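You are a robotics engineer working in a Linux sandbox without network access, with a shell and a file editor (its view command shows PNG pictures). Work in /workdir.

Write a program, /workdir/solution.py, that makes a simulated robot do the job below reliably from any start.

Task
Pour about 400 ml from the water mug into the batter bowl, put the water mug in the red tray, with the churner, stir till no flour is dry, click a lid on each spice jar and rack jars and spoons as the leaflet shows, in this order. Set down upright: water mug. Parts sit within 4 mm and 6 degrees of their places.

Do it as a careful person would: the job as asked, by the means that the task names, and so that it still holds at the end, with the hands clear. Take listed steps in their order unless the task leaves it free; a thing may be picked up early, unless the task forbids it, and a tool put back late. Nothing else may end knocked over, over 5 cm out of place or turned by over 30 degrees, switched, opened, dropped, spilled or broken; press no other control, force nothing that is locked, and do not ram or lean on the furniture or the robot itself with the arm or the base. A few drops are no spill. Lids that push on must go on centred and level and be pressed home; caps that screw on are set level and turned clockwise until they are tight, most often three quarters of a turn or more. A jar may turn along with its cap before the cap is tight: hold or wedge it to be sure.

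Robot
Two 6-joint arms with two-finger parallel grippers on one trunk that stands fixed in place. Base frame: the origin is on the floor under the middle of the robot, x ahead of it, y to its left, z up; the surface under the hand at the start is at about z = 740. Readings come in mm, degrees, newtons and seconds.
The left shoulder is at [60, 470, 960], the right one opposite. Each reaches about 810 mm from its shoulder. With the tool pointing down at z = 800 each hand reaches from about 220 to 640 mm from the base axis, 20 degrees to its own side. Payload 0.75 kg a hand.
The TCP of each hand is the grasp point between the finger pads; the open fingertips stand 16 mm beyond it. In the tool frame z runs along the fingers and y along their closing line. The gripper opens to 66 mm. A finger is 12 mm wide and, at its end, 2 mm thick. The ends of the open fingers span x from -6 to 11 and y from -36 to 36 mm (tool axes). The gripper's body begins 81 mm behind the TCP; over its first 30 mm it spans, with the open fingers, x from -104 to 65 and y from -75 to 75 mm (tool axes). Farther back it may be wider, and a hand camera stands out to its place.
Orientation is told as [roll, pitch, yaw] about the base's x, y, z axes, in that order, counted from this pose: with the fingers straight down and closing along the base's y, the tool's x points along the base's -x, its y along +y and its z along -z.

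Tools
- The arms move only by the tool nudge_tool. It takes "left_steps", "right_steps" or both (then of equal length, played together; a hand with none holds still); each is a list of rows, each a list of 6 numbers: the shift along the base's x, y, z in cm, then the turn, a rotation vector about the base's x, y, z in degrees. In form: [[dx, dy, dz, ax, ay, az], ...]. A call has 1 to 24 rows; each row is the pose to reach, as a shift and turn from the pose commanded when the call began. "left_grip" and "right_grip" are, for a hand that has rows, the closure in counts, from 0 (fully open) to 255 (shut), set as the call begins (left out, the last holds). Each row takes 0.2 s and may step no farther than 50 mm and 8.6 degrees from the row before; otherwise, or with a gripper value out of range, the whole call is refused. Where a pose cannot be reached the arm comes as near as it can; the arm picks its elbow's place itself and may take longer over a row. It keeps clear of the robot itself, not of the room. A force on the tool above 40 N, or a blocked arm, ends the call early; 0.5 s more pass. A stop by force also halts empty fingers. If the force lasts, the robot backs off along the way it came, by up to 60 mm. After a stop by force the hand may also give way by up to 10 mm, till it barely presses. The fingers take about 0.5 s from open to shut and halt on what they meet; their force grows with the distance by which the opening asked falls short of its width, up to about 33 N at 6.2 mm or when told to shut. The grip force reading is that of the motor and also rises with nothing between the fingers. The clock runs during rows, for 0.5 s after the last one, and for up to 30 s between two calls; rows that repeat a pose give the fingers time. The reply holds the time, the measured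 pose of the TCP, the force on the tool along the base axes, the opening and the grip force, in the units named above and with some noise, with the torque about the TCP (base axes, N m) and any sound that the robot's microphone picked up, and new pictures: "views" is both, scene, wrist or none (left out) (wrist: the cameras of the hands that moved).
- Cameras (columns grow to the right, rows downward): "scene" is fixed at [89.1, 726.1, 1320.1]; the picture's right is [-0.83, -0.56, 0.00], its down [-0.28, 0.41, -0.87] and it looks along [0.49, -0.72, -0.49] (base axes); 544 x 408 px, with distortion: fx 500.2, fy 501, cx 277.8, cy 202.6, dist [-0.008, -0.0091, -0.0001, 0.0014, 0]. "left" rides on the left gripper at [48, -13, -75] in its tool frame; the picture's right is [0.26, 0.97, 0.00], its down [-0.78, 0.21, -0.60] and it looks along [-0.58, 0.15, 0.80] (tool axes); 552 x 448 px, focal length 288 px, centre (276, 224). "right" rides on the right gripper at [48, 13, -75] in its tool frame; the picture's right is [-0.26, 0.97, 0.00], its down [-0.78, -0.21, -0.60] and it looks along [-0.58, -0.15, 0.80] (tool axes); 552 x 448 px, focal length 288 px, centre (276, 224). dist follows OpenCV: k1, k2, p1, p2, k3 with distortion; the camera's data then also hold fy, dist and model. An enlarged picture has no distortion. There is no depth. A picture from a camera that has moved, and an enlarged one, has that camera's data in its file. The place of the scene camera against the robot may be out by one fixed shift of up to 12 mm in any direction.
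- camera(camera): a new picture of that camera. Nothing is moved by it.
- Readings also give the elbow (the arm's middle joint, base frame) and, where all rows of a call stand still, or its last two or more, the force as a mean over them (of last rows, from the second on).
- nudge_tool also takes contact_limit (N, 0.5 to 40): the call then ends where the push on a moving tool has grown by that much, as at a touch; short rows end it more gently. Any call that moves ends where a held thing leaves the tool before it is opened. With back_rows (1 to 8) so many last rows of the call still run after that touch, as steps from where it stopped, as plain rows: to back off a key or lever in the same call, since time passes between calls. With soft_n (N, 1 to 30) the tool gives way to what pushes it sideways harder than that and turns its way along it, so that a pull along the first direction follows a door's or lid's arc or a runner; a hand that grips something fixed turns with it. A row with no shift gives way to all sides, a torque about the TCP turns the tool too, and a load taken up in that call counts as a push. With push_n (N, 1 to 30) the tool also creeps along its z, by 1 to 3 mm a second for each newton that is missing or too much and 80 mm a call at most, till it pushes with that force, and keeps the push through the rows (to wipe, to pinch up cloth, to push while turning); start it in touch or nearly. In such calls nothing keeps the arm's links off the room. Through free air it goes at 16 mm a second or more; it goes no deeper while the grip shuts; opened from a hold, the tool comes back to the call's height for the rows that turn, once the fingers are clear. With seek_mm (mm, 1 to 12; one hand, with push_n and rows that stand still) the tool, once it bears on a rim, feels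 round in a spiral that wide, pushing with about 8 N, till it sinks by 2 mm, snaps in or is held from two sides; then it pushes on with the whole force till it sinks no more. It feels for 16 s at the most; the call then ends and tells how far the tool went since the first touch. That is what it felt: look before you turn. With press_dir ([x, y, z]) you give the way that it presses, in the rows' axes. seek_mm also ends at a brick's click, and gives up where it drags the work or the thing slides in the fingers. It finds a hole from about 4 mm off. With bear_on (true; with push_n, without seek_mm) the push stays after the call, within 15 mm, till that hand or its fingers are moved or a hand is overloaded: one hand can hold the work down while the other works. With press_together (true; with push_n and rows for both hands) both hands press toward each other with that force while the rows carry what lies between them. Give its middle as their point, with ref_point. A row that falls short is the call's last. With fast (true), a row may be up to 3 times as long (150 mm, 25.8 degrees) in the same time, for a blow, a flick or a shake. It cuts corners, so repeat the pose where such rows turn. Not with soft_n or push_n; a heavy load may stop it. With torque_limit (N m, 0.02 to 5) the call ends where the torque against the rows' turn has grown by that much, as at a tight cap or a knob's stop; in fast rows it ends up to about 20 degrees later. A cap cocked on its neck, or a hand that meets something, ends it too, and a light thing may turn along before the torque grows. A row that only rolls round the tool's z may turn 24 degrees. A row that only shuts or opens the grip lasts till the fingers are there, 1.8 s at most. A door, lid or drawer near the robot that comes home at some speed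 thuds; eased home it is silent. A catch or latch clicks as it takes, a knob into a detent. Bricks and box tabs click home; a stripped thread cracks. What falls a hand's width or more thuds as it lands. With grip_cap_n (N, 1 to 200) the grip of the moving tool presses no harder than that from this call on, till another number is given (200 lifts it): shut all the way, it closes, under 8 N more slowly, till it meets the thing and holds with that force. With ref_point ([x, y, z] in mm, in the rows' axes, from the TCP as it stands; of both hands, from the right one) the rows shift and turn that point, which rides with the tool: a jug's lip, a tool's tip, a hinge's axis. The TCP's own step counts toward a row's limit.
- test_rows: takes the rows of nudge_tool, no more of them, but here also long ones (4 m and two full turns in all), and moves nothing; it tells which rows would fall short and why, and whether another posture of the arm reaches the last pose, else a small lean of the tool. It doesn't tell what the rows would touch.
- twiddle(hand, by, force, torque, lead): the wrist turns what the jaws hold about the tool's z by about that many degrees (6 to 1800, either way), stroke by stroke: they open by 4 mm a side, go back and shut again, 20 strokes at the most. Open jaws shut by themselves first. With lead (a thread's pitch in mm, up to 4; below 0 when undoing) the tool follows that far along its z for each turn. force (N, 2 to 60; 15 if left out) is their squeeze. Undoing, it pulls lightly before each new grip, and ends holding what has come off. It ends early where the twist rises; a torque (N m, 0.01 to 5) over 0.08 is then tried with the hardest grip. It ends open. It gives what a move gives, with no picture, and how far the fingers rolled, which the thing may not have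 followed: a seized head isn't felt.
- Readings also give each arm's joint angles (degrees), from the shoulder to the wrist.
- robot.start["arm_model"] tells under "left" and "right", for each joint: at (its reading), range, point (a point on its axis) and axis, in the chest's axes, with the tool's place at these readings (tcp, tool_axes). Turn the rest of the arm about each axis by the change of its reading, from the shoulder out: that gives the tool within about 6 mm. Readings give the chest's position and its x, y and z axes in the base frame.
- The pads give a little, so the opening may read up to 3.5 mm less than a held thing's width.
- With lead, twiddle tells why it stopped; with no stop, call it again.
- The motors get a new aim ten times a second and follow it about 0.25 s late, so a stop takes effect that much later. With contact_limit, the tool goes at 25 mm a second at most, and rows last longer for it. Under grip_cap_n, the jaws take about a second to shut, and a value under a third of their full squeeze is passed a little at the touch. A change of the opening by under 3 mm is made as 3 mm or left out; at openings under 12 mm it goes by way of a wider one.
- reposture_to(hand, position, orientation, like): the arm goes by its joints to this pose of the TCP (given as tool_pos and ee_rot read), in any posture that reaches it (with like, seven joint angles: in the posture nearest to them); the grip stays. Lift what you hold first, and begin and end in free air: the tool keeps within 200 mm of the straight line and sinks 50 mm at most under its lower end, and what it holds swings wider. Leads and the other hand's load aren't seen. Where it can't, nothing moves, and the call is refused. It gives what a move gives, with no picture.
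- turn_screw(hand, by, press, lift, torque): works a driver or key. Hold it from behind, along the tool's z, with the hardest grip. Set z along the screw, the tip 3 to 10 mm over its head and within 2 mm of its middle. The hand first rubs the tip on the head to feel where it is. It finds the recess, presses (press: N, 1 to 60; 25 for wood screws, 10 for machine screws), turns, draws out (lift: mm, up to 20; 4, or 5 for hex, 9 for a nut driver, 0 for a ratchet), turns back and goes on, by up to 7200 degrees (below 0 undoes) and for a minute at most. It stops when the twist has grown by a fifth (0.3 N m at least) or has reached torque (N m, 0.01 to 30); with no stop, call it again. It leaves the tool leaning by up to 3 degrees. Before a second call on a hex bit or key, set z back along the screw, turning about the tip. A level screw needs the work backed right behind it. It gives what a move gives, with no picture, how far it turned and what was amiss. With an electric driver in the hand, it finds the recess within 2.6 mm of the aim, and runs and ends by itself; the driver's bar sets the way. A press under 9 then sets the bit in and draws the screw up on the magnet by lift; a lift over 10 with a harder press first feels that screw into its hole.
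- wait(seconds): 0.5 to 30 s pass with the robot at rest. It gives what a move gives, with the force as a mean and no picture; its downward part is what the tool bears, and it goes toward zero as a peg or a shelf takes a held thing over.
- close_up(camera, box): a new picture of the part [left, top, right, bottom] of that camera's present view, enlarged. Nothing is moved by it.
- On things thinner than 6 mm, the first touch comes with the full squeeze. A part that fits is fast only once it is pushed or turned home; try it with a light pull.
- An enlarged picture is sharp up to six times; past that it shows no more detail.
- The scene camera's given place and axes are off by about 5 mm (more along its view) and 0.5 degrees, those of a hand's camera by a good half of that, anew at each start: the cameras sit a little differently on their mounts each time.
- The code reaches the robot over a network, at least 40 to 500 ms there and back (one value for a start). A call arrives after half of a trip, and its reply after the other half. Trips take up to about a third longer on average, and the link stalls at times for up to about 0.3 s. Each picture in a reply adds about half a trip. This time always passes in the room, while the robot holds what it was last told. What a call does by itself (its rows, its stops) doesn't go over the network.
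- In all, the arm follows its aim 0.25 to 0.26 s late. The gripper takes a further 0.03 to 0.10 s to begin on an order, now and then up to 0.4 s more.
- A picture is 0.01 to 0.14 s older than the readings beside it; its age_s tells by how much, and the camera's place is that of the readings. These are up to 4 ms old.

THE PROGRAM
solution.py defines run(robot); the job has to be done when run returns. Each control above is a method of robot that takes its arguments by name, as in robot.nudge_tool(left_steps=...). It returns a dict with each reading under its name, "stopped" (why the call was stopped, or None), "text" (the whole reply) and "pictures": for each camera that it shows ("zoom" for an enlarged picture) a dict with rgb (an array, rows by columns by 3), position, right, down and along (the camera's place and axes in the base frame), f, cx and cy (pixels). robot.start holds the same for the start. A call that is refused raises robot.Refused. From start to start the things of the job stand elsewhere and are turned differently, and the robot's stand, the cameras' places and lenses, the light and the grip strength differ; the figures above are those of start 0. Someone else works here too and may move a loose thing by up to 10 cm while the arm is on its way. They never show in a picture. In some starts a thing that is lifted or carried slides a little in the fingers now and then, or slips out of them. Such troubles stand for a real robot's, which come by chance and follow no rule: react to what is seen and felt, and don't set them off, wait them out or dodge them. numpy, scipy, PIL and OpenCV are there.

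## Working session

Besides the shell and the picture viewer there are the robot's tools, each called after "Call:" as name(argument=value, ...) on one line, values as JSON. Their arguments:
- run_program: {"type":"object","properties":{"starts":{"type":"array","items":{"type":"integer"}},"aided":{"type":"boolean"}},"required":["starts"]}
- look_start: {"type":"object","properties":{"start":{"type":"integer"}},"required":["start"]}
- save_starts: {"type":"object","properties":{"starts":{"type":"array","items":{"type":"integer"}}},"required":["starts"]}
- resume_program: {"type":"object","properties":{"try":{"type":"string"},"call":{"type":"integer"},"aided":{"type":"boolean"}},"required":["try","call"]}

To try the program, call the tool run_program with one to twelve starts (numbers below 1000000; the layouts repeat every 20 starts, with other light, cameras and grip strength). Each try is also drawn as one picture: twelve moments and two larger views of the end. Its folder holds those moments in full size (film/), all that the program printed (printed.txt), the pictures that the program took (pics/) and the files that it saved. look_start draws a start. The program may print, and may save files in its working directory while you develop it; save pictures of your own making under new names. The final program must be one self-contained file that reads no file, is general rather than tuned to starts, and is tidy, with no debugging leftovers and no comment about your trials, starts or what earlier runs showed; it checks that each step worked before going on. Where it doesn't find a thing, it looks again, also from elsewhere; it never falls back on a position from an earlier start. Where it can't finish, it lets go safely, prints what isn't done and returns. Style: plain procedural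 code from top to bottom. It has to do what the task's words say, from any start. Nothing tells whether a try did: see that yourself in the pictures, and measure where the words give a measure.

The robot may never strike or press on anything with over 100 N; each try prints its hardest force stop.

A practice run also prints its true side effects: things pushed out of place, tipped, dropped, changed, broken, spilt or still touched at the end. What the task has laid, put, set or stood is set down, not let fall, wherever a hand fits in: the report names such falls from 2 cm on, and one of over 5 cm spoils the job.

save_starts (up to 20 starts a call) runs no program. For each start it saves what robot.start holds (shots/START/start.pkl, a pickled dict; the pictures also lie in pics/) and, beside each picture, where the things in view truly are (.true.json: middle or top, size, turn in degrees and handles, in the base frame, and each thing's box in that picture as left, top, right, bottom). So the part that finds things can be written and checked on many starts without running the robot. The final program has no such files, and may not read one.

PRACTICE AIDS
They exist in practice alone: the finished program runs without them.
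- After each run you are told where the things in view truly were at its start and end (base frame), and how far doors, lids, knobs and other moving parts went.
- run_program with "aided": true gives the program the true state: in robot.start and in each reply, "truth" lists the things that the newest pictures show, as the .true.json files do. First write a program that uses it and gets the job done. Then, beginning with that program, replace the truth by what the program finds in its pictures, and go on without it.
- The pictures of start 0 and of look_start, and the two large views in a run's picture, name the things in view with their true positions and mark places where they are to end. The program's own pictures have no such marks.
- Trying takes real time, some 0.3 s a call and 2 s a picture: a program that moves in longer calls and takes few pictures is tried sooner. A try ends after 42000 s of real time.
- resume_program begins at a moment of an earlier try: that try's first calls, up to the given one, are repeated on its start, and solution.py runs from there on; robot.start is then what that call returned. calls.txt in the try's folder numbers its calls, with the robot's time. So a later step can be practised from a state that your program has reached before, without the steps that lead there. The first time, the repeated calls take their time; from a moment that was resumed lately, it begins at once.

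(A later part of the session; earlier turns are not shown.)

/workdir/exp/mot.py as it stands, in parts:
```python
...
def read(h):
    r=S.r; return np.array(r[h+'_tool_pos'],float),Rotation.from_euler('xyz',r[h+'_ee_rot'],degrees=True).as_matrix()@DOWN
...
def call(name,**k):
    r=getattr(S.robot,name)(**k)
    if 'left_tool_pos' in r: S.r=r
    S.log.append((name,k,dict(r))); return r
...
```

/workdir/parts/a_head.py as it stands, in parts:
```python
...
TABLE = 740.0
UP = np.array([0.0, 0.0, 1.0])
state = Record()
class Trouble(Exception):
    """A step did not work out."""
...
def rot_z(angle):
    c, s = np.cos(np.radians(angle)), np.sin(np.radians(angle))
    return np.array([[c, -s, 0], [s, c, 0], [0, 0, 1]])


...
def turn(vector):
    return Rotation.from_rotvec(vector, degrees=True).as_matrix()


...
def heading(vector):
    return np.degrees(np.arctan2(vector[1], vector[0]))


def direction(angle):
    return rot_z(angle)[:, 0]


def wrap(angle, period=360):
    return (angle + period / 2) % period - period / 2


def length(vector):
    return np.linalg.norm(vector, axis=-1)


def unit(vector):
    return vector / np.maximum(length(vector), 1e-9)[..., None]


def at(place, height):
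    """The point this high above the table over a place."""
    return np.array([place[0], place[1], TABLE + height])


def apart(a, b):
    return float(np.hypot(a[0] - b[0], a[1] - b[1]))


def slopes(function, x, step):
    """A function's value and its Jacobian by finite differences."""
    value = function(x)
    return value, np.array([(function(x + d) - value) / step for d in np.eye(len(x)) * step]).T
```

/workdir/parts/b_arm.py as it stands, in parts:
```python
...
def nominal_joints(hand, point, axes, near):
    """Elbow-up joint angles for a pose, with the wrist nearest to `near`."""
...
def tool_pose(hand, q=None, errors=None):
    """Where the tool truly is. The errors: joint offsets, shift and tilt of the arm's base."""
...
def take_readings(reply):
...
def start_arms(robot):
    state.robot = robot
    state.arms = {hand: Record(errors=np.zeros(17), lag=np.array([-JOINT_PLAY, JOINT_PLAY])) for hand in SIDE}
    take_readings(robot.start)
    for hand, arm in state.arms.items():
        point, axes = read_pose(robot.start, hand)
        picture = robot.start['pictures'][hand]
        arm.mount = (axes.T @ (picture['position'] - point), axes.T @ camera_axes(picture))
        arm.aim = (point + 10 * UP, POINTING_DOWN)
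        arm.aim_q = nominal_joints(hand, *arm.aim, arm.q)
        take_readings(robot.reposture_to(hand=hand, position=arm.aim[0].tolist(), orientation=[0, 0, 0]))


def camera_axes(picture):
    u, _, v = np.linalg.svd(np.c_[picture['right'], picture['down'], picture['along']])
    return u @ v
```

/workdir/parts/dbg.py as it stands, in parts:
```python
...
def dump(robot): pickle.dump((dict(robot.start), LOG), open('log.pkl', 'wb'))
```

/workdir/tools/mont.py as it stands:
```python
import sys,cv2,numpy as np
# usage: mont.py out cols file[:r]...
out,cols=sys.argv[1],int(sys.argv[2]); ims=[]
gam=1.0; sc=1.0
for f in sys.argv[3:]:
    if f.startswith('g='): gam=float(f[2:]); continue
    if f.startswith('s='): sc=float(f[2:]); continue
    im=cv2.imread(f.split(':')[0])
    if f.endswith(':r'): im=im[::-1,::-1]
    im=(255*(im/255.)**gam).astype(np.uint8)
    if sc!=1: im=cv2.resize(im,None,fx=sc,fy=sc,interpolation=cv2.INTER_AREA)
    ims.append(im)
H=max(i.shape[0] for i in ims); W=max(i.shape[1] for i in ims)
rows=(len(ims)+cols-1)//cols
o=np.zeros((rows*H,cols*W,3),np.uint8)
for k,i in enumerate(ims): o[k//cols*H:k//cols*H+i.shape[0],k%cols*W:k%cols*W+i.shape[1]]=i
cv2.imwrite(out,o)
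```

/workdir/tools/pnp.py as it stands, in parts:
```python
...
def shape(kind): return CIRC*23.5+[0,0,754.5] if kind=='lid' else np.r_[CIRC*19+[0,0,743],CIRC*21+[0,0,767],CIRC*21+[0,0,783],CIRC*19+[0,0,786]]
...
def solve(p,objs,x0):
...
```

View /workdir/view/a.png

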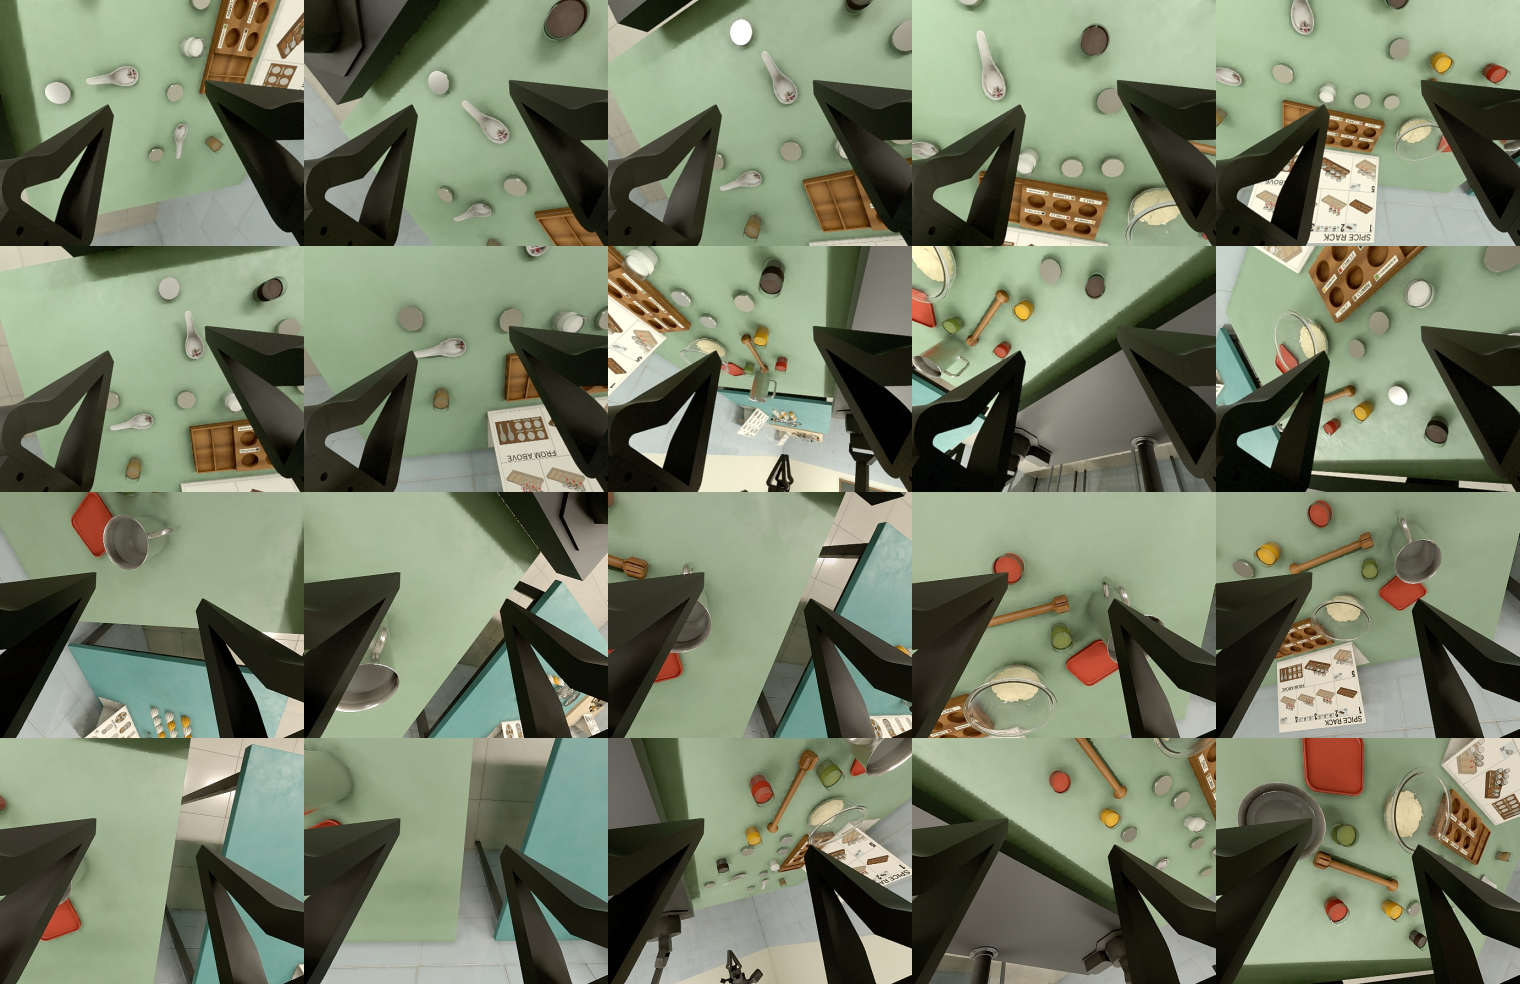

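```bash
cd /workdir; R=runs/006_start0; python tools/mont.py view/a.png 4 s=.7 g=.75 $R/lid.png $R/jar_side.png $R/spoon.png $R/spoon_side.png $R/mug_top.png $R/mug_side.png $R/bowl.png $R/tray.png $R/churner.png $R/rack.png $R/slots.png; python - <<'EOF'
import json
for t in json.load(open('/workdir/shots/0/pics/000_scene.true.json')):
    if any(k in t['name'] for k in ('mug','churner','spoon','rack','salt','bowl')): print({k:v for k,v in t.items() if k!='box'})
EOF
```

```text
Traceback (most recent call last):
  File "<stdin>", line 3, in <module>
  File "<stdin>", line 3, in <genexpr>
TypeError: string indices must be integers, not 'str'
```

View /workdir/view/a.png

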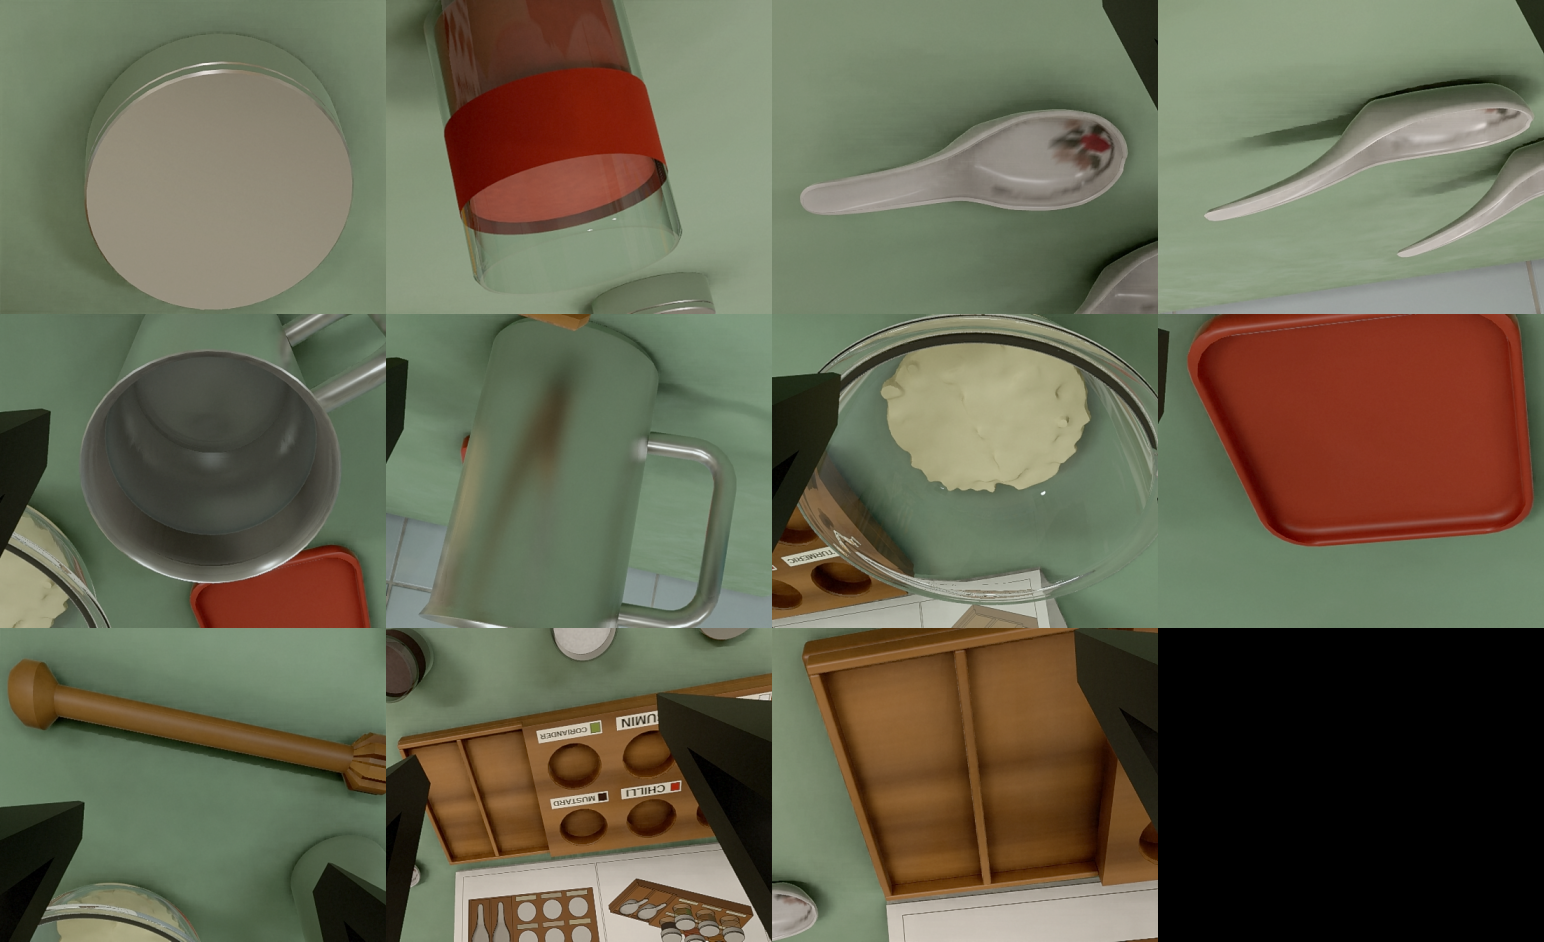

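```bash
cd /workdir; cat > parts/c_view.py <<'EOF'

# ---------------------------------------------------------------- pictures

# Colours as log(R/G), log(B/G) and log(G), each less the table's, then the spread in brightness.
COLOURS = {
    'turmeric': (0.49, -1.17, -0.11, 0.5), 'chilli': (1.14, -0.12, -0.9, 0.5), 'mustard': (0.36, 0.06, -1.15, 0.35),
    'salt': (0.18, 0.15, 0.25, 0.17), 'cumin': (0.37, -0.23, -0.48, 0.35), 'coriander': (0.07, -0.45, -0.27, 0.4),
    'steel': (0.19, 0.11, -0.1, 0.7), 'china': (0.19, 0.16, 0.0, 0.5), 'wood': (0.57, -0.41, -0.7, 0.6),
    'mug': (0.19, 0.10, -0.8, 0.5), 'flour': (0.24, -0.06, 0.15, 0.3), 'table': (0.0, 0.0, -0.1, 0.9),
}
SPICES = ('turmeric', 'chilli', 'mustard', 'salt', 'cumin', 'coriander')
SEARCH_AREA = np.array([[170.0, -740.0], [850.0, 620.0]])
FINGER = np.array([[x, y, z] for z, half, inner, outer in ((17, 7, 0, 3), (-25, 17, 0, 19), (-62, 29, 1, 34))
                   for x in (-half, half) for y in (inner, outer)], float)


def camera_pose(view, errors=None):
    """Place and axes of a hand camera, its mounting error included."""
    arm = state.arms[view.hand]
    errors = arm.errors if errors is None else errors
    point, axes = tool_pose(view.hand, view.q, errors)
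    return point + axes @ (arm.mount[0] + errors[11:14]), axes @ arm.mount[1] @ turn(errors[14:17])


def project(view, points):
    seen = (points - view.place) @ view.axes
    return seen[..., :2] / np.maximum(seen[..., 2:], 1) * view.f + view.centre


def back_project(view, pixels, height):
    rays = np.c_[(pixels - view.centre) / view.f, np.ones(len(pixels))] @ view.axes.T
    return view.place + rays * ((TABLE + height - view.place[2]) / np.minimum(rays[:, 2], -0.05))[:, None]


def sample(image, pixels):
    grid = np.clip(pixels - 0.5, -10, 5000).astype(np.float32).reshape(len(pixels), -1, 2)
    values = cv2.remap(image, grid, None, cv2.INTER_LINEAR, borderMode=cv2.BORDER_CONSTANT)
    return values.reshape(pixels.shape[:-1] + image.shape[2:])


def hide(view, points, margin):
    """Leave the outline of these points out of a view's usable part."""
    hull = cv2.convexHull(np.clip(project(view, points), -5000, 5000).astype(np.int32))
    cv2.fillConvexPoly(view.free, hull, 0)
    cv2.polylines(view.free, [hull], True, 0, 2 * margin)


def finger_points(gap, side):
    return (FINGER + [0, gap / 2, 0]) * [1, side, 1]


def make_view(hand, picture):
    arm = state.arms[hand]
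    axes = camera_axes(picture) @ arm.mount[1].T
    view = Record(hand=hand, q=nominal_joints(hand, picture['position'] - axes @ arm.mount[0], axes, arm.q),
                  f=picture['f'], centre=np.array([picture['cx'], picture['cy']]), sightings=[])
    view.place, view.axes = camera_pose(view)
    view.rgb = cv2.GaussianBlur(picture['rgb'].astype(np.float32), (0, 0), 0.6)
    view.free = np.pad(np.ones(np.array(view.rgb.shape[:2]) - 6, np.float32), 3)
    point, axes = tool_pose(hand, view.q)
    for side in (-1, 1):
        hide(view, point + finger_points(arm.gap, side) @ axes.T, 10)
    logs = np.log(view.rgb + 4)
    view.colour = np.dstack([logs[..., 0] - logs[..., 1], logs[..., 2] - logs[..., 1], logs[..., 1]])
    spots = project(view, table_grid(8))
    seen = sample(view.colour, spots)[sample(view.free, spots) > 0.99]
    green = seen[(seen[:, 0] < -0.07) & (seen[:, 1] < -0.04) & (seen[:, 1] > -0.45) & (seen[:, 2] > 3.9)]
    if len(green) > 40:
        state.table_colour[hand] = np.median(green, axis=0)
    view.colour -= state.table_colour[hand]
    return view


def table_grid(step):
    return np.stack(np.meshgrid(*[np.arange(a, b, step) for a, b in SEARCH_AREA.T], [TABLE], indexing='ij'), -1)[:, :, 0]


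def likeness(colours, name):
    """How well colours match a named one, from 0 to 1."""
    a, b, brightness, spread = COLOURS[name]
    tolerance = 0.075 + 0.17 * np.hypot(a, b)
    return np.exp(-((colours[..., 0] - a) ** 2 + (colours[..., 1] - b) ** 2) / tolerance ** 2
                  - ((colours[..., 2] - brightness) / spread) ** 2 / 2).astype(np.float32)


# ------------------------------------------------------------- calibration

# Joint offsets, base shift, base tilt, camera shift and camera turn.
ERROR_SPREAD = np.array([0.7, 0.7, 0.7, 2, 2, 3, 6, 6, 6, 0.3, 0.3, 2, 2, 2, 0.3, 0.3, 0.3])


def camera_slopes(view):
    """How the camera shifts and turns (radians) with each of its arm's errors."""
    view.place, view.axes = camera_pose(view)

    def change(errors):
        place, axes = camera_pose(view, errors)
        spin = axes @ view.axes.T
        return np.r_[place, spin[2, 1], spin[0, 2], spin[1, 0]]
    return slopes(change, state.arms[view.hand].errors, 0.01)[1]


def point_slopes(view, points):
    """How points that ride with the camera move with each of its arm's errors."""
    twist = camera_slopes(view)
    return twist[:3] + np.cross(twist[3:].T[None], (points - view.place)[:, None]).transpose(0, 2, 1)


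def round_blobs(view):
    """Middles of the jar-sized round patches in a view: pixel, height and colour number."""
    names = SPICES + ('steel', 'wood', 'table')
    label = np.argmax([likeness(view.colour, name) for name in names], axis=0)
    label[label == names.index('salt')] = names.index('steel')
    blobs = []
    for number, name in enumerate(names[:7]):
        mask = cv2.morphologyEx(((label == number) * view.free).astype(np.uint8), cv2.MORPH_OPEN, np.ones((5, 5)))
        height = 14.5 if name == 'steel' else 30.0
        for contour in cv2.findContours(mask, cv2.RETR_EXTERNAL, cv2.CHAIN_APPROX_NONE)[0]:
            hull = cv2.convexHull(contour)
            pixels = contour[:, 0] + 0.5
            if cv2.contourArea(contour) < max(120, 0.85 * cv2.contourArea(hull)):
                continue
            middle, sides, _ = cv2.minAreaRect(back_project(view, pixels, height)[:, :2].astype(np.float32))
            ray = at(middle, height) - view.place
            inside = np.all((middle > SEARCH_AREA[0]) & (middle < SEARCH_AREA[1]))
            whole = sample(view.free, pixels + 2 * unit(pixels - pixels.mean(0))).min() > 0.5
            if inside and whole and 33 < min(sides) < 58 and max(sides) < (60 if name == 'steel' else 100) \
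                    and ray[2] < -0.5 * length(ray):
                blobs.append(np.r_[project(view, at(middle, height)), height, number])
    return np.array(blobs).reshape(-1, 4)


def calibrate_roughly(views):
    """Fit both arms' errors so that the blobs of all views fall on each other."""
    found = [(view, blobs) for view, blobs in ((view, round_blobs(view)) for view in views) if len(blobs)]
    if len(found) < 6:
        raise Trouble('too little was seen to calibrate the cameras')
    colour = np.concatenate([blobs[:, 3] for _, blobs in found])
    first, second = np.where(np.triu(colour[:, None] == colour, 1))
    prior = np.tile(ERROR_SPREAD, 2) ** -2
    for width in (45, 35, 28, 22, 17, 13, 10, 8, 6, 5, 4, 4):
        places, shifts = [], []
        for view, blobs in found:
            view.place, view.axes = camera_pose(view)
            points = back_project(view, blobs[:, :2], blobs[:, 2])
            rays, moves = (points - view.place)[:, :, None], point_slopes(view, points)
            shift = np.zeros((len(points), 2, 34))
            shift[:, :, error_slice(view.hand)] = (moves - rays * moves[:, 2:] / rays[:, 2:])[:, :2]
            places.append(points[:, :2])
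            shifts.append(shift)
        places, shifts = np.concatenate(places), np.concatenate(shifts)
        gaps = places[first] - places[second]
        misfit = (length(gaps) / width) ** 2
        weight = np.where(colour[first] < 6, 1 / (1 + misfit) ** 2, np.exp(-misfit)) / (2 * width + 10)
        rows = (shifts[first] - shifts[second]).reshape(-1, 34)
        weighted = rows.T * np.repeat(weight, 2)
        adjust_errors(-np.linalg.solve(weighted @ rows + np.diag(prior), weighted @ gaps.ravel() + prior * all_errors()))


def error_slice(hand):
    return slice(0, 17) if hand == 'left' else slice(17, 34)


def all_errors():
    return np.r_[state.arms['left'].errors, state.arms['right'].errors]


def adjust_errors(step):
    for hand, arm in state.arms.items():
        arm.errors = arm.errors + step[error_slice(hand)]
    for view in state.views:
        view.place, view.axes = camera_pose(view)

EOF
cat > tools/off.py <<'EOF'
# offline helpers: exec this, then load(run)
import pickle,json,sys,glob,time
for _f in sorted(glob.glob('/workdir/parts/[a-c]_*.py'))+sorted(glob.glob('/workdir/parts/d_*.py')): exec(compile(open(_f).read(),_f,'exec'))
np.set_printoptions(precision=2, suppress=True, linewidth=200)
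def dec(p): return dict(p,rgb=cv2.imdecode(p['rgb'],1)) if p['rgb'].ndim<3 else p
class Fake:
    def __init__(s,st): s.start=st
    def reposture_to(s,**k): return s.start
def load(run,limit=999):
    st,log=pickle.load(open(f'/workdir/runs/{run}/log.pkl','rb')); start_arms(Fake(st)); state.views=[]; state.things=[]; state.table_colour={}
    truth={}
    for t in st.get('truth',[]): truth[(t['name'],tuple(t.get('centre',t.get('top'))))]=t
    for n,k,r in log:
        if 'left_tool_pos' in r: take_readings(r)
        for t in r.get('truth',[]): truth[(t['name'],tuple(t.get('centre',t.get('top'))))]=t
        if n=='camera' and k['camera']!='scene' and len(state.views)<limit: state.views.append(make_view(k['camera'],dec(r['pictures'][k['camera']])))
    state.log=log
    return list(truth.values())
def show(v,items=(),up=1,mask=False):
    im=np.clip(v.rgb,0,255); im=255*(im/255)**.8
    if mask: im=im+(1-v.free)[...,None]*[0,0,90]
    im=cv2.resize(np.clip(im,0,255).astype(np.uint8)[...,::-1],None,fx=up,fy=up,interpolation=cv2.INTER_CUBIC)
    for u,col,r in items:
        for x in u:
            if np.abs(x).max()<5000: cv2.circle(im,(int((x[0]*up-.5)*8),int((x[1]*up-.5)*8)),int(r*8),col,-1,cv2.LINE_AA,3)
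    return im
def sheet(ims,cols,name='view/a.png',s=1):
    H=max(i.shape[0] for i in ims); W=max(i.shape[1] for i in ims); o=np.zeros((-(-len(ims)//cols)*H,cols*W,3),np.uint8)
    for k,i in enumerate(ims): o[k//cols*H:k//cols*H+i.shape[0],k%cols*W:k%cols*W+i.shape[1]]=i
    cv2.imwrite('/workdir/'+name,cv2.resize(o,None,fx=s,fy=s,interpolation=cv2.INTER_AREA))
EOF
cat > /tmp/t1.py <<'EOF'
exec(open('tools/off.py').read())
for s in (1,2,3,4,5,8,9,13):
    T=load(f'009_start{s}'); t0=time.time(); calibrate_roughly(state.views)
    if s==1:
        for t in T:
            if any(k in t['name'] for k in ('water','churner','spoon','rack','salt','bowl')): print(t)
    P=np.array([t['centre'][:2] for t in T if 'jar' in t['name']]); D=[]
    for v in state.views:
        b=round_blobs(v)
        if len(b): D+=list(length(back_project(v,b[:,:2],b[:,2])[:,None,:2]-P).min(1))
    print(s,len(P),len(D),np.percentile(D,[25,50,75,90]),'%.1fs'%(time.time()-t0))
    if s==2: sheet([show(v,[(round_blobs(v)[:,:2],(255,0,255),4)],mask=True) for v in state.views[2:5]+state.views[13:16]],3,s=.7)
EOF
python /tmp/t1.py
```

```text
{'name': 'water mug', 'centre': [451.0, 331.0, 805.0], 'size': [125.0, 84.0, 129.0], 'yaw': -158.0, 'tilt': 0, 'foot_top_z': [740.0, 869.0], 'handles': [[400.0, 310.0, 815.0]]}
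{'name': 'batter bowl', 'centre': [584.0, 63.0, 780.0], 'size': [184.0, 184.0, 81.0], 'yaw': -92.0, 'tilt': 0, 'foot_top_z': [740.0, 821.0]}
{'name': 'churner', 'centre': [450.0, 113.0, 756.0], 'size': [31.0, 31.0, 228.0], 'yaw': 2.0, 'tilt': 90, 'foot_top_z': [740.0, 771.0]}
{'name': 'teak spice rack', 'centre': [629.0, -243.0, 754.0], 'size': [318.0, 144.0, 28.0], 'yaw': -91.0, 'tilt': 0, 'foot_top_z': [740.0, 768.0]}
{'name': 'salt jar', 'centre': [402.0, -280.0, 769.0], 'size': [42.0, 42.0, 58.0], 'yaw': 46.0, 'tilt': 0, 'foot_top_z': [740.0, 798.0]}
{'name': 'tasting spoon', 'centre': [423.0, -582.0, 758.0], 'size': [117.0, 45.0, 35.0], 'yaw': 151.0, 'tilt': 1, 'foot_top_z': [739.0, 776.0]}
{'name': 'tasting spoon', 'centre': [570.0, -505.0, 758.0], 'size': [117.0, 45.0, 35.0], 'yaw': -96.0, 'tilt': 1, 'foot_top_z': [739.0, 776.0]}
1 10 54 [  3.07   3.88   7.47 100.03] 0.9s
2 10 56 [  5.69   7.1   20.41 141.24] 0.9s
3 10 46 [  1.72   2.61  16.26 147.56] 0.9s
4 10 47 [  5.62   8.09 114.63 116.9 ] 0.9s
5 9 47 [  5.1    9.66  97.25 111.85] 0.9s
8 9 46 [  4.53   6.24  93.52 208.03] 0.8s
9 9 44 [ 10.76  15.41  92.32 119.13] 0.9s
13 10 53 [  7.54   9.11 107.84 176.42] 0.9s
```

View /workdir/view/a.png

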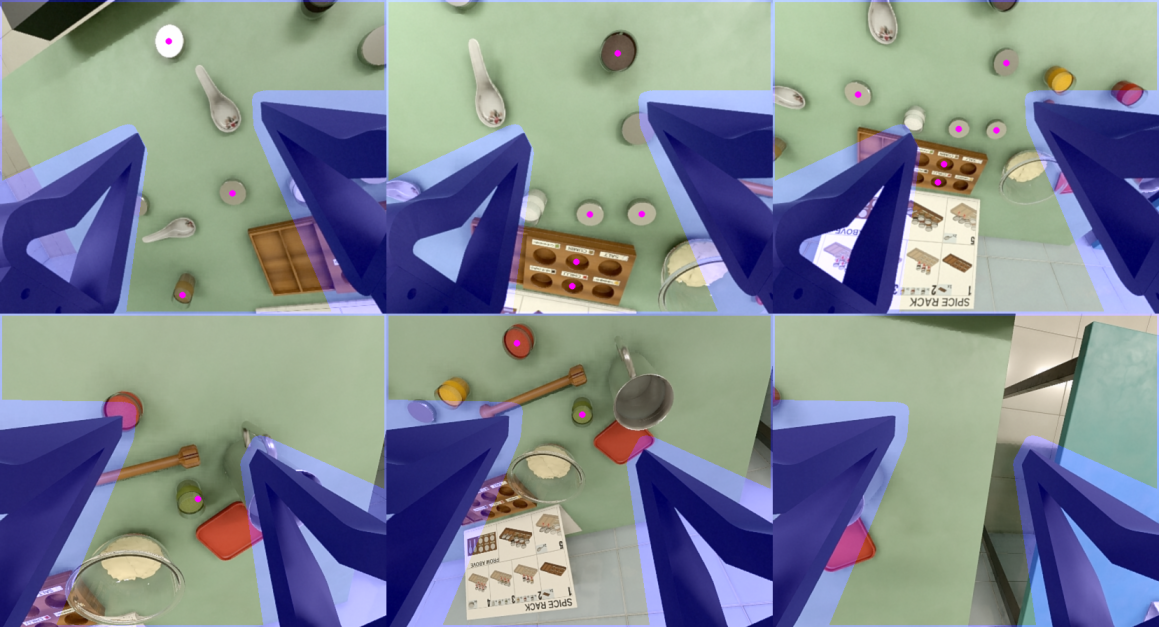

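```bash
cd /workdir; python - <<'EOF'
s=open('parts/c_view.py').read()
a=s.index('def round_blobs'); b=s.index('def calibrate_roughly')
s=s[:a]+'''def round_blobs(view):
    """The free-standing jar-sized patches of a view: middle pixel, height and colour number."""
    mask = ((view.colour[..., 0] > 0.1) | (view.colour[..., 1] < -0.3)) * view.free
    mask = cv2.morphologyEx(mask.astype(np.uint8), cv2.MORPH_OPEN, np.ones((3, 3)))
    blobs = []
    for contour in cv2.findContours(mask, cv2.RETR_EXTERNAL, cv2.CHAIN_APPROX_NONE)[0]:
        pixels = contour[:, 0] + 0.5
        if cv2.contourArea(contour) < max(120, 0.85 * cv2.contourArea(cv2.convexHull(contour))) \\
                or sample(view.free, pixels + 2 * unit(pixels - pixels.mean(0))).min() < 0.5:
            continue
        colour = np.median(sample(view.colour, 0.6 * pixels + 0.4 * pixels.mean(0)), axis=0)
        name = max(SPICES + ('steel',), key=lambda name: likeness(colour, name))
        pale = name in ('salt', 'steel')
        height = 14.5 if pale else 25.0
        middle, sides, _ = cv2.minAreaRect(back_project(view, pixels, height)[:, :2].astype(np.float32))
        if np.all((middle > SEARCH_AREA[0]) & (middle < SEARCH_AREA[1])) and 38 < min(sides) < 60 \\
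                and max(sides) < (min(sides) + 6 if pale else 105) and unit(view.place - at(middle, height))[2] > 0.55:
            blobs.append(np.r_[project(view, at(middle, height)), height, 6 if pale else SPICES.index(name)])
    return np.array(blobs).reshape(-1, 4)


'''+s[b:]
s=s.replace("((17, 7, 0, 3), (-25, 17, 0, 19), (-62, 29, 1, 34))","((16, 6, 0, 2), (-25, 13, 0, 18), (-62, 24, 1, 32))")
a=s.index('def point_slopes'); b=s.index('def round_blobs')
s=s[:a]+s[b:]
s=s.replace("""            rays, moves = (points - view.place)[:, :, None], point_slopes(view, points)
""","""            rays, twist = (points - view.place)[:, :, None], camera_slopes(view)
            moves = twist[:3] + np.cross(twist[3:], rays, axisa=0, axisb=1, axisc=1)
""")
open('parts/c_view.py','w').write(s)
EOF
cat > parts/d_things.py <<'EOF'

# ------------------------------------------------------------------ things
# A thing's frame has its origin under its middle. Its x runs along a handle or
# a shaft; the rack's x runs toward the spoon slots and its y toward the back.

LID_RADIUS, LID_HEIGHT = 23.95, 14.5
JAR_RADIUS, JAR_HEIGHT = 21.0, 58.0
CAPPED_HEIGHT = 61.0
MUG_RIM, MUG_HEIGHT, MUG_HANDLE = 42.0, 129.0, 76.5
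BOWL_RIM, BOWL_HEIGHT = 92.0, 81.0
RACK_TOP = 28.0
SHAFT_HEIGHT = 15.5
HOLES = {name: np.array([-119.0 + 64 * (n % 3), 40.0 - 68 * (n // 3)]) for n, name in enumerate(SPICES)}
SLOTS = (np.array([75.0, 0.0]), np.array([129.0, 0.0]))
SPOON_RIM = np.array([[-58.5, 0, 15], [-55, 10, 15], [-46, 18, 15], [-35, 21.5, 15], [-24, 22, 15], [-12, 19, 16],
                      [-2, 13, 18], [10, 9.5, 20], [25, 7.5, 24], [40, 6.5, 29], [53, 5.5, 34], [58.5, 0, 35]])

# Patches that make up the look of each kind from above: weight, colour (None: the thing's own),
# height, a core box (x from, x to, half width) and the range of distances from that box.
PATCHES = {
    'rack': [(1, 'wood', 25, -155, 155, 68, 0, 1), (-1, 'wood', 25, -159, 159, 72, 6, 18)],
    'tray': [(1, 'chilli', 3, -30, 30, 30, 0, 20), (-1, 'chilli', 3, -30, 30, 30, 28, 38)],
    'bowl': [(0.6, 'flour', 14, 0, 0, 0, 0, 42), (-0.3, 'flour', 14, 0, 0, 0, 60, 75),
             (-0.8, 'table', 80, 0, 0, 0, 87, 92), (0.8, 'table', 80, 0, 0, 0, 95, 100)],
    'mug': [(1, 'mug', 128, 0, 0, 0, 0, 37), (-1, 'mug', 128, 0, 0, 0, 46, 54),
            (-0.3, 'table', 117, 50, 74, 0, 0, 4), (0.3, 'table', 117, 60, 74, 0, 10, 14)],
    'churner': [(0.6, 'wood', 15, -108, 108, 0, 0, 7), (0.4, 'wood', 15, 90, 104, 7, 0, 7),
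                (-0.8, 'wood', 15, -100, 100, 0, 20, 26), (-0.2, 'wood', 15, -88, -78, 12, 0, 3)],
    'jar': [(1, None, 34, 0, 0, 0, 0, 17), (-1, None, 34, 0, 0, 0, 33, 41)],
    'spoon': [(0.5, 'china', 12, -30, -25, 0, 0, 19), (0.5, 'china', 26, 12, 50, 0, 0, 5),
              (-0.5, 'china', 12, -34, -25, 0, 27, 33), (-0.5, 'china', 26, 20, 52, 0, 13, 19)],
    'lid': [(1, 'steel', LID_HEIGHT, 0, 0, 0, 0, 21), (-1, 'steel', LID_HEIGHT, 0, 0, 0, 27, 33)],
}
SEARCH_TURNS = {'rack': np.arange(-120, -59, 2), 'tray': np.arange(0, 90, 6), 'mug': np.arange(0, 360, 4),
                'churner': np.arange(0, 360, 3), 'spoon': np.arange(0, 360, 5)}
# Room that each kind takes up: core box (x from, x to, y from, y to), margin round it, height.
BULK = {
    'rack': [(-159, 47, -72, 72, 0, RACK_TOP), (47, 159, -72, 72, 0, 20)],
    'tray': [(-42, 42, -42, 42, 12, 8)], 'bowl': [(0, 0, 0, 0, BOWL_RIM, BOWL_HEIGHT)],
    'mug': [(0, 0, 0, 0, MUG_RIM, MUG_HEIGHT), (0, MUG_HANDLE, 0, 0, 6, 123)],
    'churner': [(-105, 105, 0, 0, 9, 25), (-99, -99, 0, 0, 16, 31), (92, 99, 0, 0, 16, 31)],
    'jar': [(0, 0, 0, 0, LID_RADIUS, CAPPED_HEIGHT)], 'lid': [(0, 0, 0, 0, LID_RADIUS, LID_HEIGHT)],
    'spoon': [(-36, -24, 0, 0, 23, 18), (0, 52, 0, 0, 8, 36)],
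}
EDGE_NOISE = {'lid': 0.3, 'rack': 0.4, 'mug': 0.6, 'jar': 0.7, 'spoon': 0.9, 'tray': 1.2, 'churner': 1.2}
CELL = 2.5


def to_world(thing, points):
    return thing.origin + np.asarray(points, float) @ thing.axes.T


def to_local(thing, points):
    return (points - thing.origin) @ thing.axes


def yaw_of(thing):
    return heading(thing.axes[:, 0])


def things_of(kind):
    return [thing for thing in state.things if thing.kind == kind]


def the(name):
    return next(thing for thing in state.things if thing.name == name)


def box_distance(x, y, x0, x1, y0, y1):
    return np.hypot(x - np.clip(x, x0, x1), y - np.clip(y, y0, y1))


def side_distance(thing, points):
    """Distance of points from a thing as seen from above."""
    local = to_local(thing, points)
    return np.min([box_distance(local[..., 0], local[..., 1], *part[:4]) - part[4] for part in BULK[thing.kind]], 0)


def plan_view(views, colour, height):
    """How much each table cell looks like a colour at this height, over all views."""
    grid = table_grid(CELL) + height * UP
    total, seen = np.zeros(grid.shape[:2]), np.zeros(grid.shape[:2])
    for view in views:
        pixels, rays = project(view, grid), view.place - grid
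        weight = sample(view.free, pixels) * np.clip(2.5 * unit(rays)[..., 2] - 1, 0, 1)
        total += weight * sample(likeness(view.colour, colour), pixels)
        seen += weight
    return total / (seen + 0.1)


def search(thing, views, known, near=None):
    """The best match for a thing outside the known ones: score, place and yaw."""
    grid = table_grid(CELL)
    room = np.ones(grid.shape[:2], bool) if near is None else length(grid - at(near, 0)) < 170
    for other in known:
        if other.kind == 'rack':
            local = to_local(other, grid)
            room &= (local[..., 1] < 72) | (abs(local[..., 0]) > 165)
        if other is not thing.base:
            room &= side_distance(other, grid) > 8
    lift = thing.origin[2] - TABLE
    patches = PATCHES[thing.kind]
    maps = {key: plan_view(views, key[0] or thing.name, key[1] + lift) for key in {patch[1:3] for patch in patches}}
    reach = max(max(-patch[3], patch[4]) + patch[5] + patch[7] for patch in patches)
    x, y = np.mgrid[-reach // CELL:1 - -reach // CELL, -reach // CELL:1 - -reach // CELL] * CELL
    best = (-9, None, 0)
    for yaw in SEARCH_TURNS.get(thing.kind, [0]):
        u, v, _ = np.tensordot(rot_z(-yaw), [x, y, 0 * x], 1)
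        kernels = dict.fromkeys(maps, 0)
        for weight, colour, height, x0, x1, half, inner, outer in patches:
            gap = box_distance(u, v, x0, x1, -half, half)
            patch = (gap >= inner) & (gap <= outer)
            kernels[colour, height] = kernels[colour, height] + weight * patch / patch.sum()
        score = room * sum(cv2.filter2D(maps[key], -1, kernels[key], borderType=cv2.BORDER_CONSTANT) for key in maps)
        cell = np.unravel_index(score.argmax(), score.shape)
        if score[cell] > best[0]:
            best = (score[cell], grid[cell] + lift * UP, yaw)
    return best


# ---------------------------------------------------------------- outlines
# An outline is a list of pieces: colour inside, points, their tangents and outward directions.

def arc(colour, radius, height, angles, centre=(0, 0)):
    out = np.array([direction(angle) for angle in angles])
    return colour, np.r_[centre, height] + radius * out, np.cross(UP, out), out


def line(colour, start, end, out, count):
    start, end = np.array(start, float), np.array(end, float)
    points = np.linspace(start, end, count + 2)[1:-1]
    return colour, points, np.tile(unit(end - start), (count, 1)), np.tile(np.array(out, float), (count, 1))


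def rod(colour, start, end, radius, eye, count):
    """Both sides of a round bar as seen from the eye."""
    start, end = np.array(start, float), np.array(end, float)
    along = unit(end - start)
    toward = eye - start - along * ((eye - start) @ along)
    sine = min(radius / length(toward), 0.9)
    outs = [sine * unit(toward) + s * np.sqrt(1 - sine ** 2) * np.cross(along, unit(toward)) for s in (1, -1)]
    return [line(colour, start + radius * out, end + radius * out, out, count) for out in outs]


def frame(colour, x0, x1, y0, y1, height, long_count, short_count):
    return [line(colour, (x0, y, height), (x1, y, height), (0, s, 0), long_count) for y, s in ((y0, -1), (y1, 1))] \
        + [line(colour, (x, y0, height), (x, y1, height), (s, 0, 0), short_count) for x, s in ((x0, -1), (x1, 1))]


def outline(thing, eye):
    """The edges of a thing that show from the eye, all in the thing's frame."""
    around = np.arange(0, 360, 12)
    if thing.kind == 'lid':
        return [arc('steel', LID_RADIUS, LID_HEIGHT, around)]
    if thing.kind == 'jar' and thing.lid:
        return [arc('steel', LID_RADIUS, CAPPED_HEIGHT, around)]
    if thing.kind == 'jar':
        if np.hypot(eye[0], eye[1]) < 0.4 * (eye[2] - 40):
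            return []
        front = heading(eye) + np.linspace(-60, 60, 7)
        back = heading(eye) + 180 + np.linspace(-60, 60, 7)
        return rod(thing.name, (0, 0, 26), (0, 0, 44), JAR_RADIUS, eye, 5) \
            + [arc(thing.name, JAR_RADIUS, 44.6, back), arc(None, JAR_RADIUS, 25.7, front)]
    if thing.kind == 'mug':
        return [arc('mug', MUG_RIM, MUG_HEIGHT, around[2:-1])] \
            + rod(None, (48, 0, 117), (66, 0, 117), 5.5, eye, 4) + rod(None, (MUG_HANDLE, 0, 55), (MUG_HANDLE, 0, 103), 5.5, eye, 4)
    if thing.kind == 'tray':
        return [line('chilli', rot_z(a) @ (53.5, -38, 5), rot_z(a) @ (53.5, 38, 5), direction(a), 7) for a in range(0, 360, 90)]
    if thing.kind == 'churner':
        ends = [arc('wood', 15, SHAFT_HEIGHT, turned + np.linspace(-30, 30, 4), (x, 0)) for x, turned in ((99, 0), (-99, 180))]
        return rod('wood', (-88, 0, SHAFT_HEIGHT), (80, 0, SHAFT_HEIGHT), 8.5, eye, 12) + ends
    if thing.kind == 'spoon':
        corners = np.r_[SPOON_RIM, SPOON_RIM[-2::-1] * [1, -1, 1]]
        return [line('china', a, b, np.cross(UP, b - a), 2) for a, b in zip(corners, corners[1:])]
    if thing.kind == 'rack':
        pieces = [line('wood', (-159, 72, RACK_TOP), (47, 72, RACK_TOP), (0, 1, 0), 14)]
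        for x, y in HOLES.values():
            pieces += frame('china', x - 26.5, x + 26.5, y - 39.2, y - 26.8, RACK_TOP, 5, 2)
        return pieces
    return []


def trace(view, colour, points, tangents, outs, reach):
    """Look for an edge across each point of an outline: its pixel, the normal, and whether it was found."""
    pixels = project(view, points)
    normals = unit(project(view, points + 0.2 * tangents) - pixels)[:, ::-1] * [1, -1]
    normals *= np.sign(((project(view, points + 0.2 * outs) - pixels) * normals).sum(1))[:, None]
    steps = np.arange(-reach - 3, reach + 3.01, 0.5)
    across = pixels[:, None] + steps[:, None] * normals[:, None]
    rgb = sample(view.rgb, across)
    contrast = np.pad(length(rgb[:, 2:] - rgb[:, :-2]), ((0, 0), (1, 1)))
    if colour:
        inside = likeness(sample(view.colour, across), colour)
        drop = inside[:, 2:-10] - inside[:, 10:-2]
    else:
        drop = contrast[:, 6:-6] / 25
    index = np.arange(len(points))
    peak = (drop * (1 - 0.4 * (steps[6:-6] / reach) ** 2)).argmax(1)
    found = drop[index, peak] > 0.2
    window = peak[:, None] + np.arange(3, 10)
    peak = window[index, contrast[index[:, None], window].argmax(1)]
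    before, top, after = (contrast[index, peak + k] for k in (-1, 0, 1))
    offset = steps[peak] + 0.5 * np.clip(0.5 * (before - after) / np.minimum(before - 2 * top + after, -1e-6), -1, 1)
    edges = pixels + offset[:, None] * normals
    return edges, normals, found & (sample(view.free, edges) > 0.99)


def edge_misfit(view, points, edges, normals):
    """Pixels from projected points to their edges, and how that changes as each point moves."""
    seen = (points - view.place) @ view.axes
    slope = np.c_[normals, -(normals * seen[:, :2]).sum(1) / seen[:, 2]] * view.f / seen[:, 2:]
    return ((project(view, points) - edges) * normals).sum(1), slope @ view.axes.T


def sight(view, thing, spread, reaches=(8, 4, 2.5)):
    """Fit a thing's outline to one view. It may shift (mm) and turn along and about its axes by about `spread`."""
    fit = Record(origin=thing.origin, axes=thing.axes, thing=thing)
    change = np.zeros(6)
    prior = np.maximum(np.array(spread, float), 1e-3) ** -2
    for reach in reaches:
        pieces = outline(thing, to_local(fit, view.place))
        if not pieces:
            return None
        local = np.concatenate([piece[1] for piece in pieces])
        points = to_world(fit, local)
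        shown = (sample(view.free, project(view, points)) > 0.99) & ((points - view.place) @ view.axes[:, 2] > 30)
        if shown.sum() < 10:
            return None
        traced = [trace(view, colour, to_world(fit, p), t @ fit.axes.T, o @ fit.axes.T, reach if colour else min(reach, 3))
                  for colour, p, t, o in pieces]
        edges, normals, found = (np.concatenate(part) for part in zip(*traced))
        found &= shown
        for _ in range(3):
            misfit, slope = edge_misfit(view, to_world(fit, local), edges, normals)
            slope = slope @ fit.axes
            rows = np.c_[slope, np.radians(np.cross(local, slope))]
            weighted = rows.T * found / (1 + (3 * misfit / reach) ** 2)
            change = change - np.linalg.solve(weighted @ rows + np.diag(prior), weighted @ misfit + prior * change)
            fit.origin, fit.axes = to_world(thing, change[:3]), thing.axes @ turn(change[3:])
    good = found & (abs(misfit) < 0.6 + 2 * EDGE_NOISE[thing.kind])
    fit.local, fit.edges, fit.normals = local[good], edges[good], normals[good]
    fit.shown, fit.match = shown.mean(), good.sum() / shown.sum()
    return fit


def convincing(fit):
    return fit is not None and fit.match > 0.6 and fit.shown * fit.match > (0.15 if fit.thing.kind == 'rack' else 0.45)


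def loosen(thing, shift, yaw):
    """Forget where a thing is to within this much."""
    index = 34 + 3 * thing.number + np.arange(3)
    state.spread[index, index] += np.array([shift, shift, yaw]) ** 2


def absorb(views):
    """Refine the arms' errors and the things' places by the sightings in these views."""
    prior = np.linalg.inv(state.spread)
    moved = np.zeros(len(prior))
    jitter = np.diag(np.array([0.4] * 3 + [np.radians(0.08)] * 3) ** -2)
    for width in (8, 4, 2, 1.2):
        information, pull = prior.copy(), prior @ moved
        for view in views:
            rows, misfits, weights = [], [], []
            for fit in view.sightings:
                points = to_world(fit.thing, fit.local)
                misfit, slope = edge_misfit(view, points, fit.edges, fit.normals)
                row = np.zeros((len(points), 6 + len(prior)))
                row[:, :6] = -np.c_[slope, np.cross(points - view.place, slope)]
                row[:, 40 + 3 * fit.thing.number:][:, :3] = \
                    np.c_[slope[:, :2], np.radians(np.cross(points - fit.thing.origin, slope)[:, 2])]
                noise = EDGE_NOISE[fit.thing.kind]
                rows.append(row)
                misfits.append(misfit)
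                weights.append(0.3 / noise ** 2 / (1 + (misfit / (width * 2 * noise)) ** 2))
            if not rows:
                continue
            rows = np.concatenate(rows)
            rows[:, 6:][:, error_slice(view.hand)] = rows[:, :6] @ camera_slopes(view)
            weighted = rows.T * np.concatenate(weights)
            square, push = weighted @ rows, weighted @ np.concatenate(misfits)
            share = square[6:, :6] @ np.linalg.inv(square[:6, :6] + jitter)
            information += square[6:, 6:] - share @ square[:6, 6:]
            pull += push[6:] - share @ push[:6]
        step = -np.linalg.solve(information, pull)
        moved += step
        adjust_errors(step)
        for thing, (x, y, yaw) in zip(state.things, step[34:].reshape(-1, 3)):
            thing.origin, thing.axes = thing.origin + [x, y, 0], rot_z(yaw) @ thing.axes
    state.spread = np.linalg.inv(information)


def list_things():
    names = [(kind, kind) for kind in ('rack', 'tray', 'bowl', 'mug', 'churner')] + [('jar', name) for name in SPICES] \
        + [('spoon', 'spoon %d' % n) for n in (1, 2)] + [('lid', 'lid %d' % n) for n in range(1, 7)]
    state.things = [Record(number=number, kind=kind, name=name, origin=at((0, 0), 0), axes=np.eye(3),
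                           known=False, lid=None, base=None) for number, (kind, name) in enumerate(names)]


def place_things(views):
    """Search the views for all things whose place is unknown."""
    for thing in state.things:
        if not thing.known:
            score, place, yaw = search(thing, views, [other for other in state.things if other.known])
            thing.score = score
            if score > 0.25:
                thing.origin, thing.axes, thing.known = place, rot_z(yaw), True


def calibrate(views):
    """Fit the arms' errors and all places to the survey."""
    for shift in (8, 2):
        state.spread = np.diag(np.r_[np.tile(ERROR_SPREAD, 2), np.full(3 * len(state.things), 20)] ** 2)
        for view in views:
            fits = [sight(view, thing, (shift, shift, shift / 2, 0, 0, shift / 2)) for thing in state.things
                    if thing.known and unit(view.place - thing.origin)[2] > 0.5]
            view.sightings = [fit for fit in fits if convincing(fit)]
        absorb(views)

EOF
cat > /tmp/t2.py <<'EOF'
exec(open('tools/off.py').read())
def compare(T,verbose=True):
    pairs=[]
    for t in T:
        n=t['name']; P=np.array(t.get('centre',t.get('top'))); yaw=t['yaw']
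        k='lid' if 'lid' in n else 'jar' if 'jar' in n else 'tray' if 'tray' in n else n.split()[-1]
        if k=='mug': P=P-20.5*direction(yaw)
        if k=='churner': yaw+=90
        c=[x for x in things_of(k) if k!='jar' or x.name in n]; x=min(c,key=lambda x:apart(x.origin,P)); pairs.append((x,P,yaw))
    A=np.array([x.origin[:2] for x,P,y in pairs if x.kind in('lid','jar')]); B=np.array([P[:2] for x,P,y in pairs if x.kind in('lid','jar')])
    ok=length(A-B)<30; A,B=A[ok],B[ok]; a,b=A-A.mean(0),B-B.mean(0); ang=np.degrees(np.arctan2((a[:,0]*b[:,1]-a[:,1]*b[:,0]).sum(),(a*b).sum()))
    out={}
    for x,P,y in pairs:
        e=rot_z(ang)[:2,:2]@(x.origin[:2]-A.mean(0))+B.mean(0)-P[:2]
        out.setdefault(x.kind,[]).append('%.1f'%length(e)+('/%.1f'%wrap(yaw_of(x)+ang-y,90 if x.kind=='tray' else 360) if x.kind in SEARCH_TURNS else ''))
    return 'gauge %s %.1f scale %.4f '%((B-A).mean(0).round(0),ang,np.sqrt((a*a).sum()/(b*b).sum()))+' '.join(k+':'+','.join(v) for k,v in out.items())
if __name__=='__main__':
  for s in sys.argv[1:]:
    T=load(s); t0=time.time(); calibrate_roughly(state.views); list_things(); place_things(state.views); t1=time.time()
    print(s,' '.join('%s %.2f'%(t.name[:3],t.score) for t in state.things))
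    calibrate(state.views); print('  ',compare(T),'%.0fs %.0fs'%(t1-t0,time.time()-t1))
    pickle.dump((state.arms,state.things,state.spread,T),open(f'/tmp/cal_{s}.pkl','wb'))
  ims=[]
  for v in state.views[2:5]+state.views[13:15]+state.views[19:]:
    it=[(project(v,to_world(t,np.concatenate([p[1] for p in outline(t,to_local(t,v.place))]))),(255,0,0),.7) for t in state.things if outline(t,to_local(t,v.place))]
    ims.append(show(v,it+[(f.edges,(0,0,255),.7) for f in v.sightings]))
  sheet(ims,3)
EOF
python /tmp/t2.py 009_start{1,3,4,2}
```

```text
009_start1 rac 0.32 tra 0.31 bow 0.56 mug 0.96 chu 0.39 tur 0.45 chi 0.59 mus 0.60 sal 0.67 cum 0.68 cor 0.81 spo 0.68 spo 0.64 lid 0.88 lid 0.86 lid 0.85 lid 0.85 lid 0.80 lid 0.65
   gauge [2. 3.] 0.1 scale 0.9973 mug:1.8/0.3 bowl:7.1 tray:12.6/-0.5 churner:3.3/1.0 rack:0.6/0.3 jar:1.2,0.8,1.0,3.1,2.7,4.5 spoon:1.3/2.7,1.5/1.8 lid:0.7,0.7,0.5,0.4 9s 1s
009_start3 rac 0.44 tra 0.47 bow 0.57 mug 0.93 chu 0.48 tur 0.53 chi 0.65 mus 0.40 sal 0.72 cum 0.66 cor 0.70 spo 0.75 spo 0.74 lid 0.87 lid 0.86 lid 0.83 lid 0.83 lid 0.77 lid 0.49
   gauge [-2.  1.] 0.3 scale 1.0008 mug:1.1/0.1 bowl:7.4 tray:5.1/-0.1 churner:3.8/1.1 rack:0.4/0.5 jar:1.1,0.8,0.5,1.7,2.0,0.3 spoon:0.7/3.5,1.3/2.6 lid:0.7,0.7,0.3,1.2 9s 1s
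009_start4 rac 0.43 tra 0.61 bow 0.58 mug 1.01 chu 0.43 tur 0.65 chi 0.84 mus 0.73 sal 0.81 cum 0.67 cor 0.62 spo 0.74 spo 0.74 lid 0.85 lid 0.84 lid 0.84 lid 0.69 lid 0.68 lid 0.62
   gauge [-3.  3.] 0.4 scale 0.9969 mug:1.8/2.1 bowl:0.9 tray:1.9/1.2 churner:402.7/-94.6 rack:0.6/-0.4 jar:0.7,2.9,0.4,2.3,1.7,0.3 spoon:2.1/2.6,0.9/2.1 lid:0.7,0.4,135.8,0.5 9s 1s
009_start2 rac 0.38 tra 0.44 bow 0.52 mug 0.85 chu 0.43 tur 0.43 chi 0.61 mus 0.69 sal 0.79 cum 0.63 cor 0.70 spo 0.75 spo 0.74 lid 0.80 lid 0.77 lid 0.77 lid 0.75 lid 0.74 lid 0.49
   gauge [-4. -3.] 0.0 scale 0.9950 mug:2.0/0.5 bowl:5.3 tray:6.3/0.6 churner:433.7/-91.0 rack:0.6/-0.5 jar:2.2,0.0,2.3,1.7,4.7,0.8 spoon:0.8/1.0,3.1/1.6 lid:0.9,0.9,0.8,2.0 9s 1s
```

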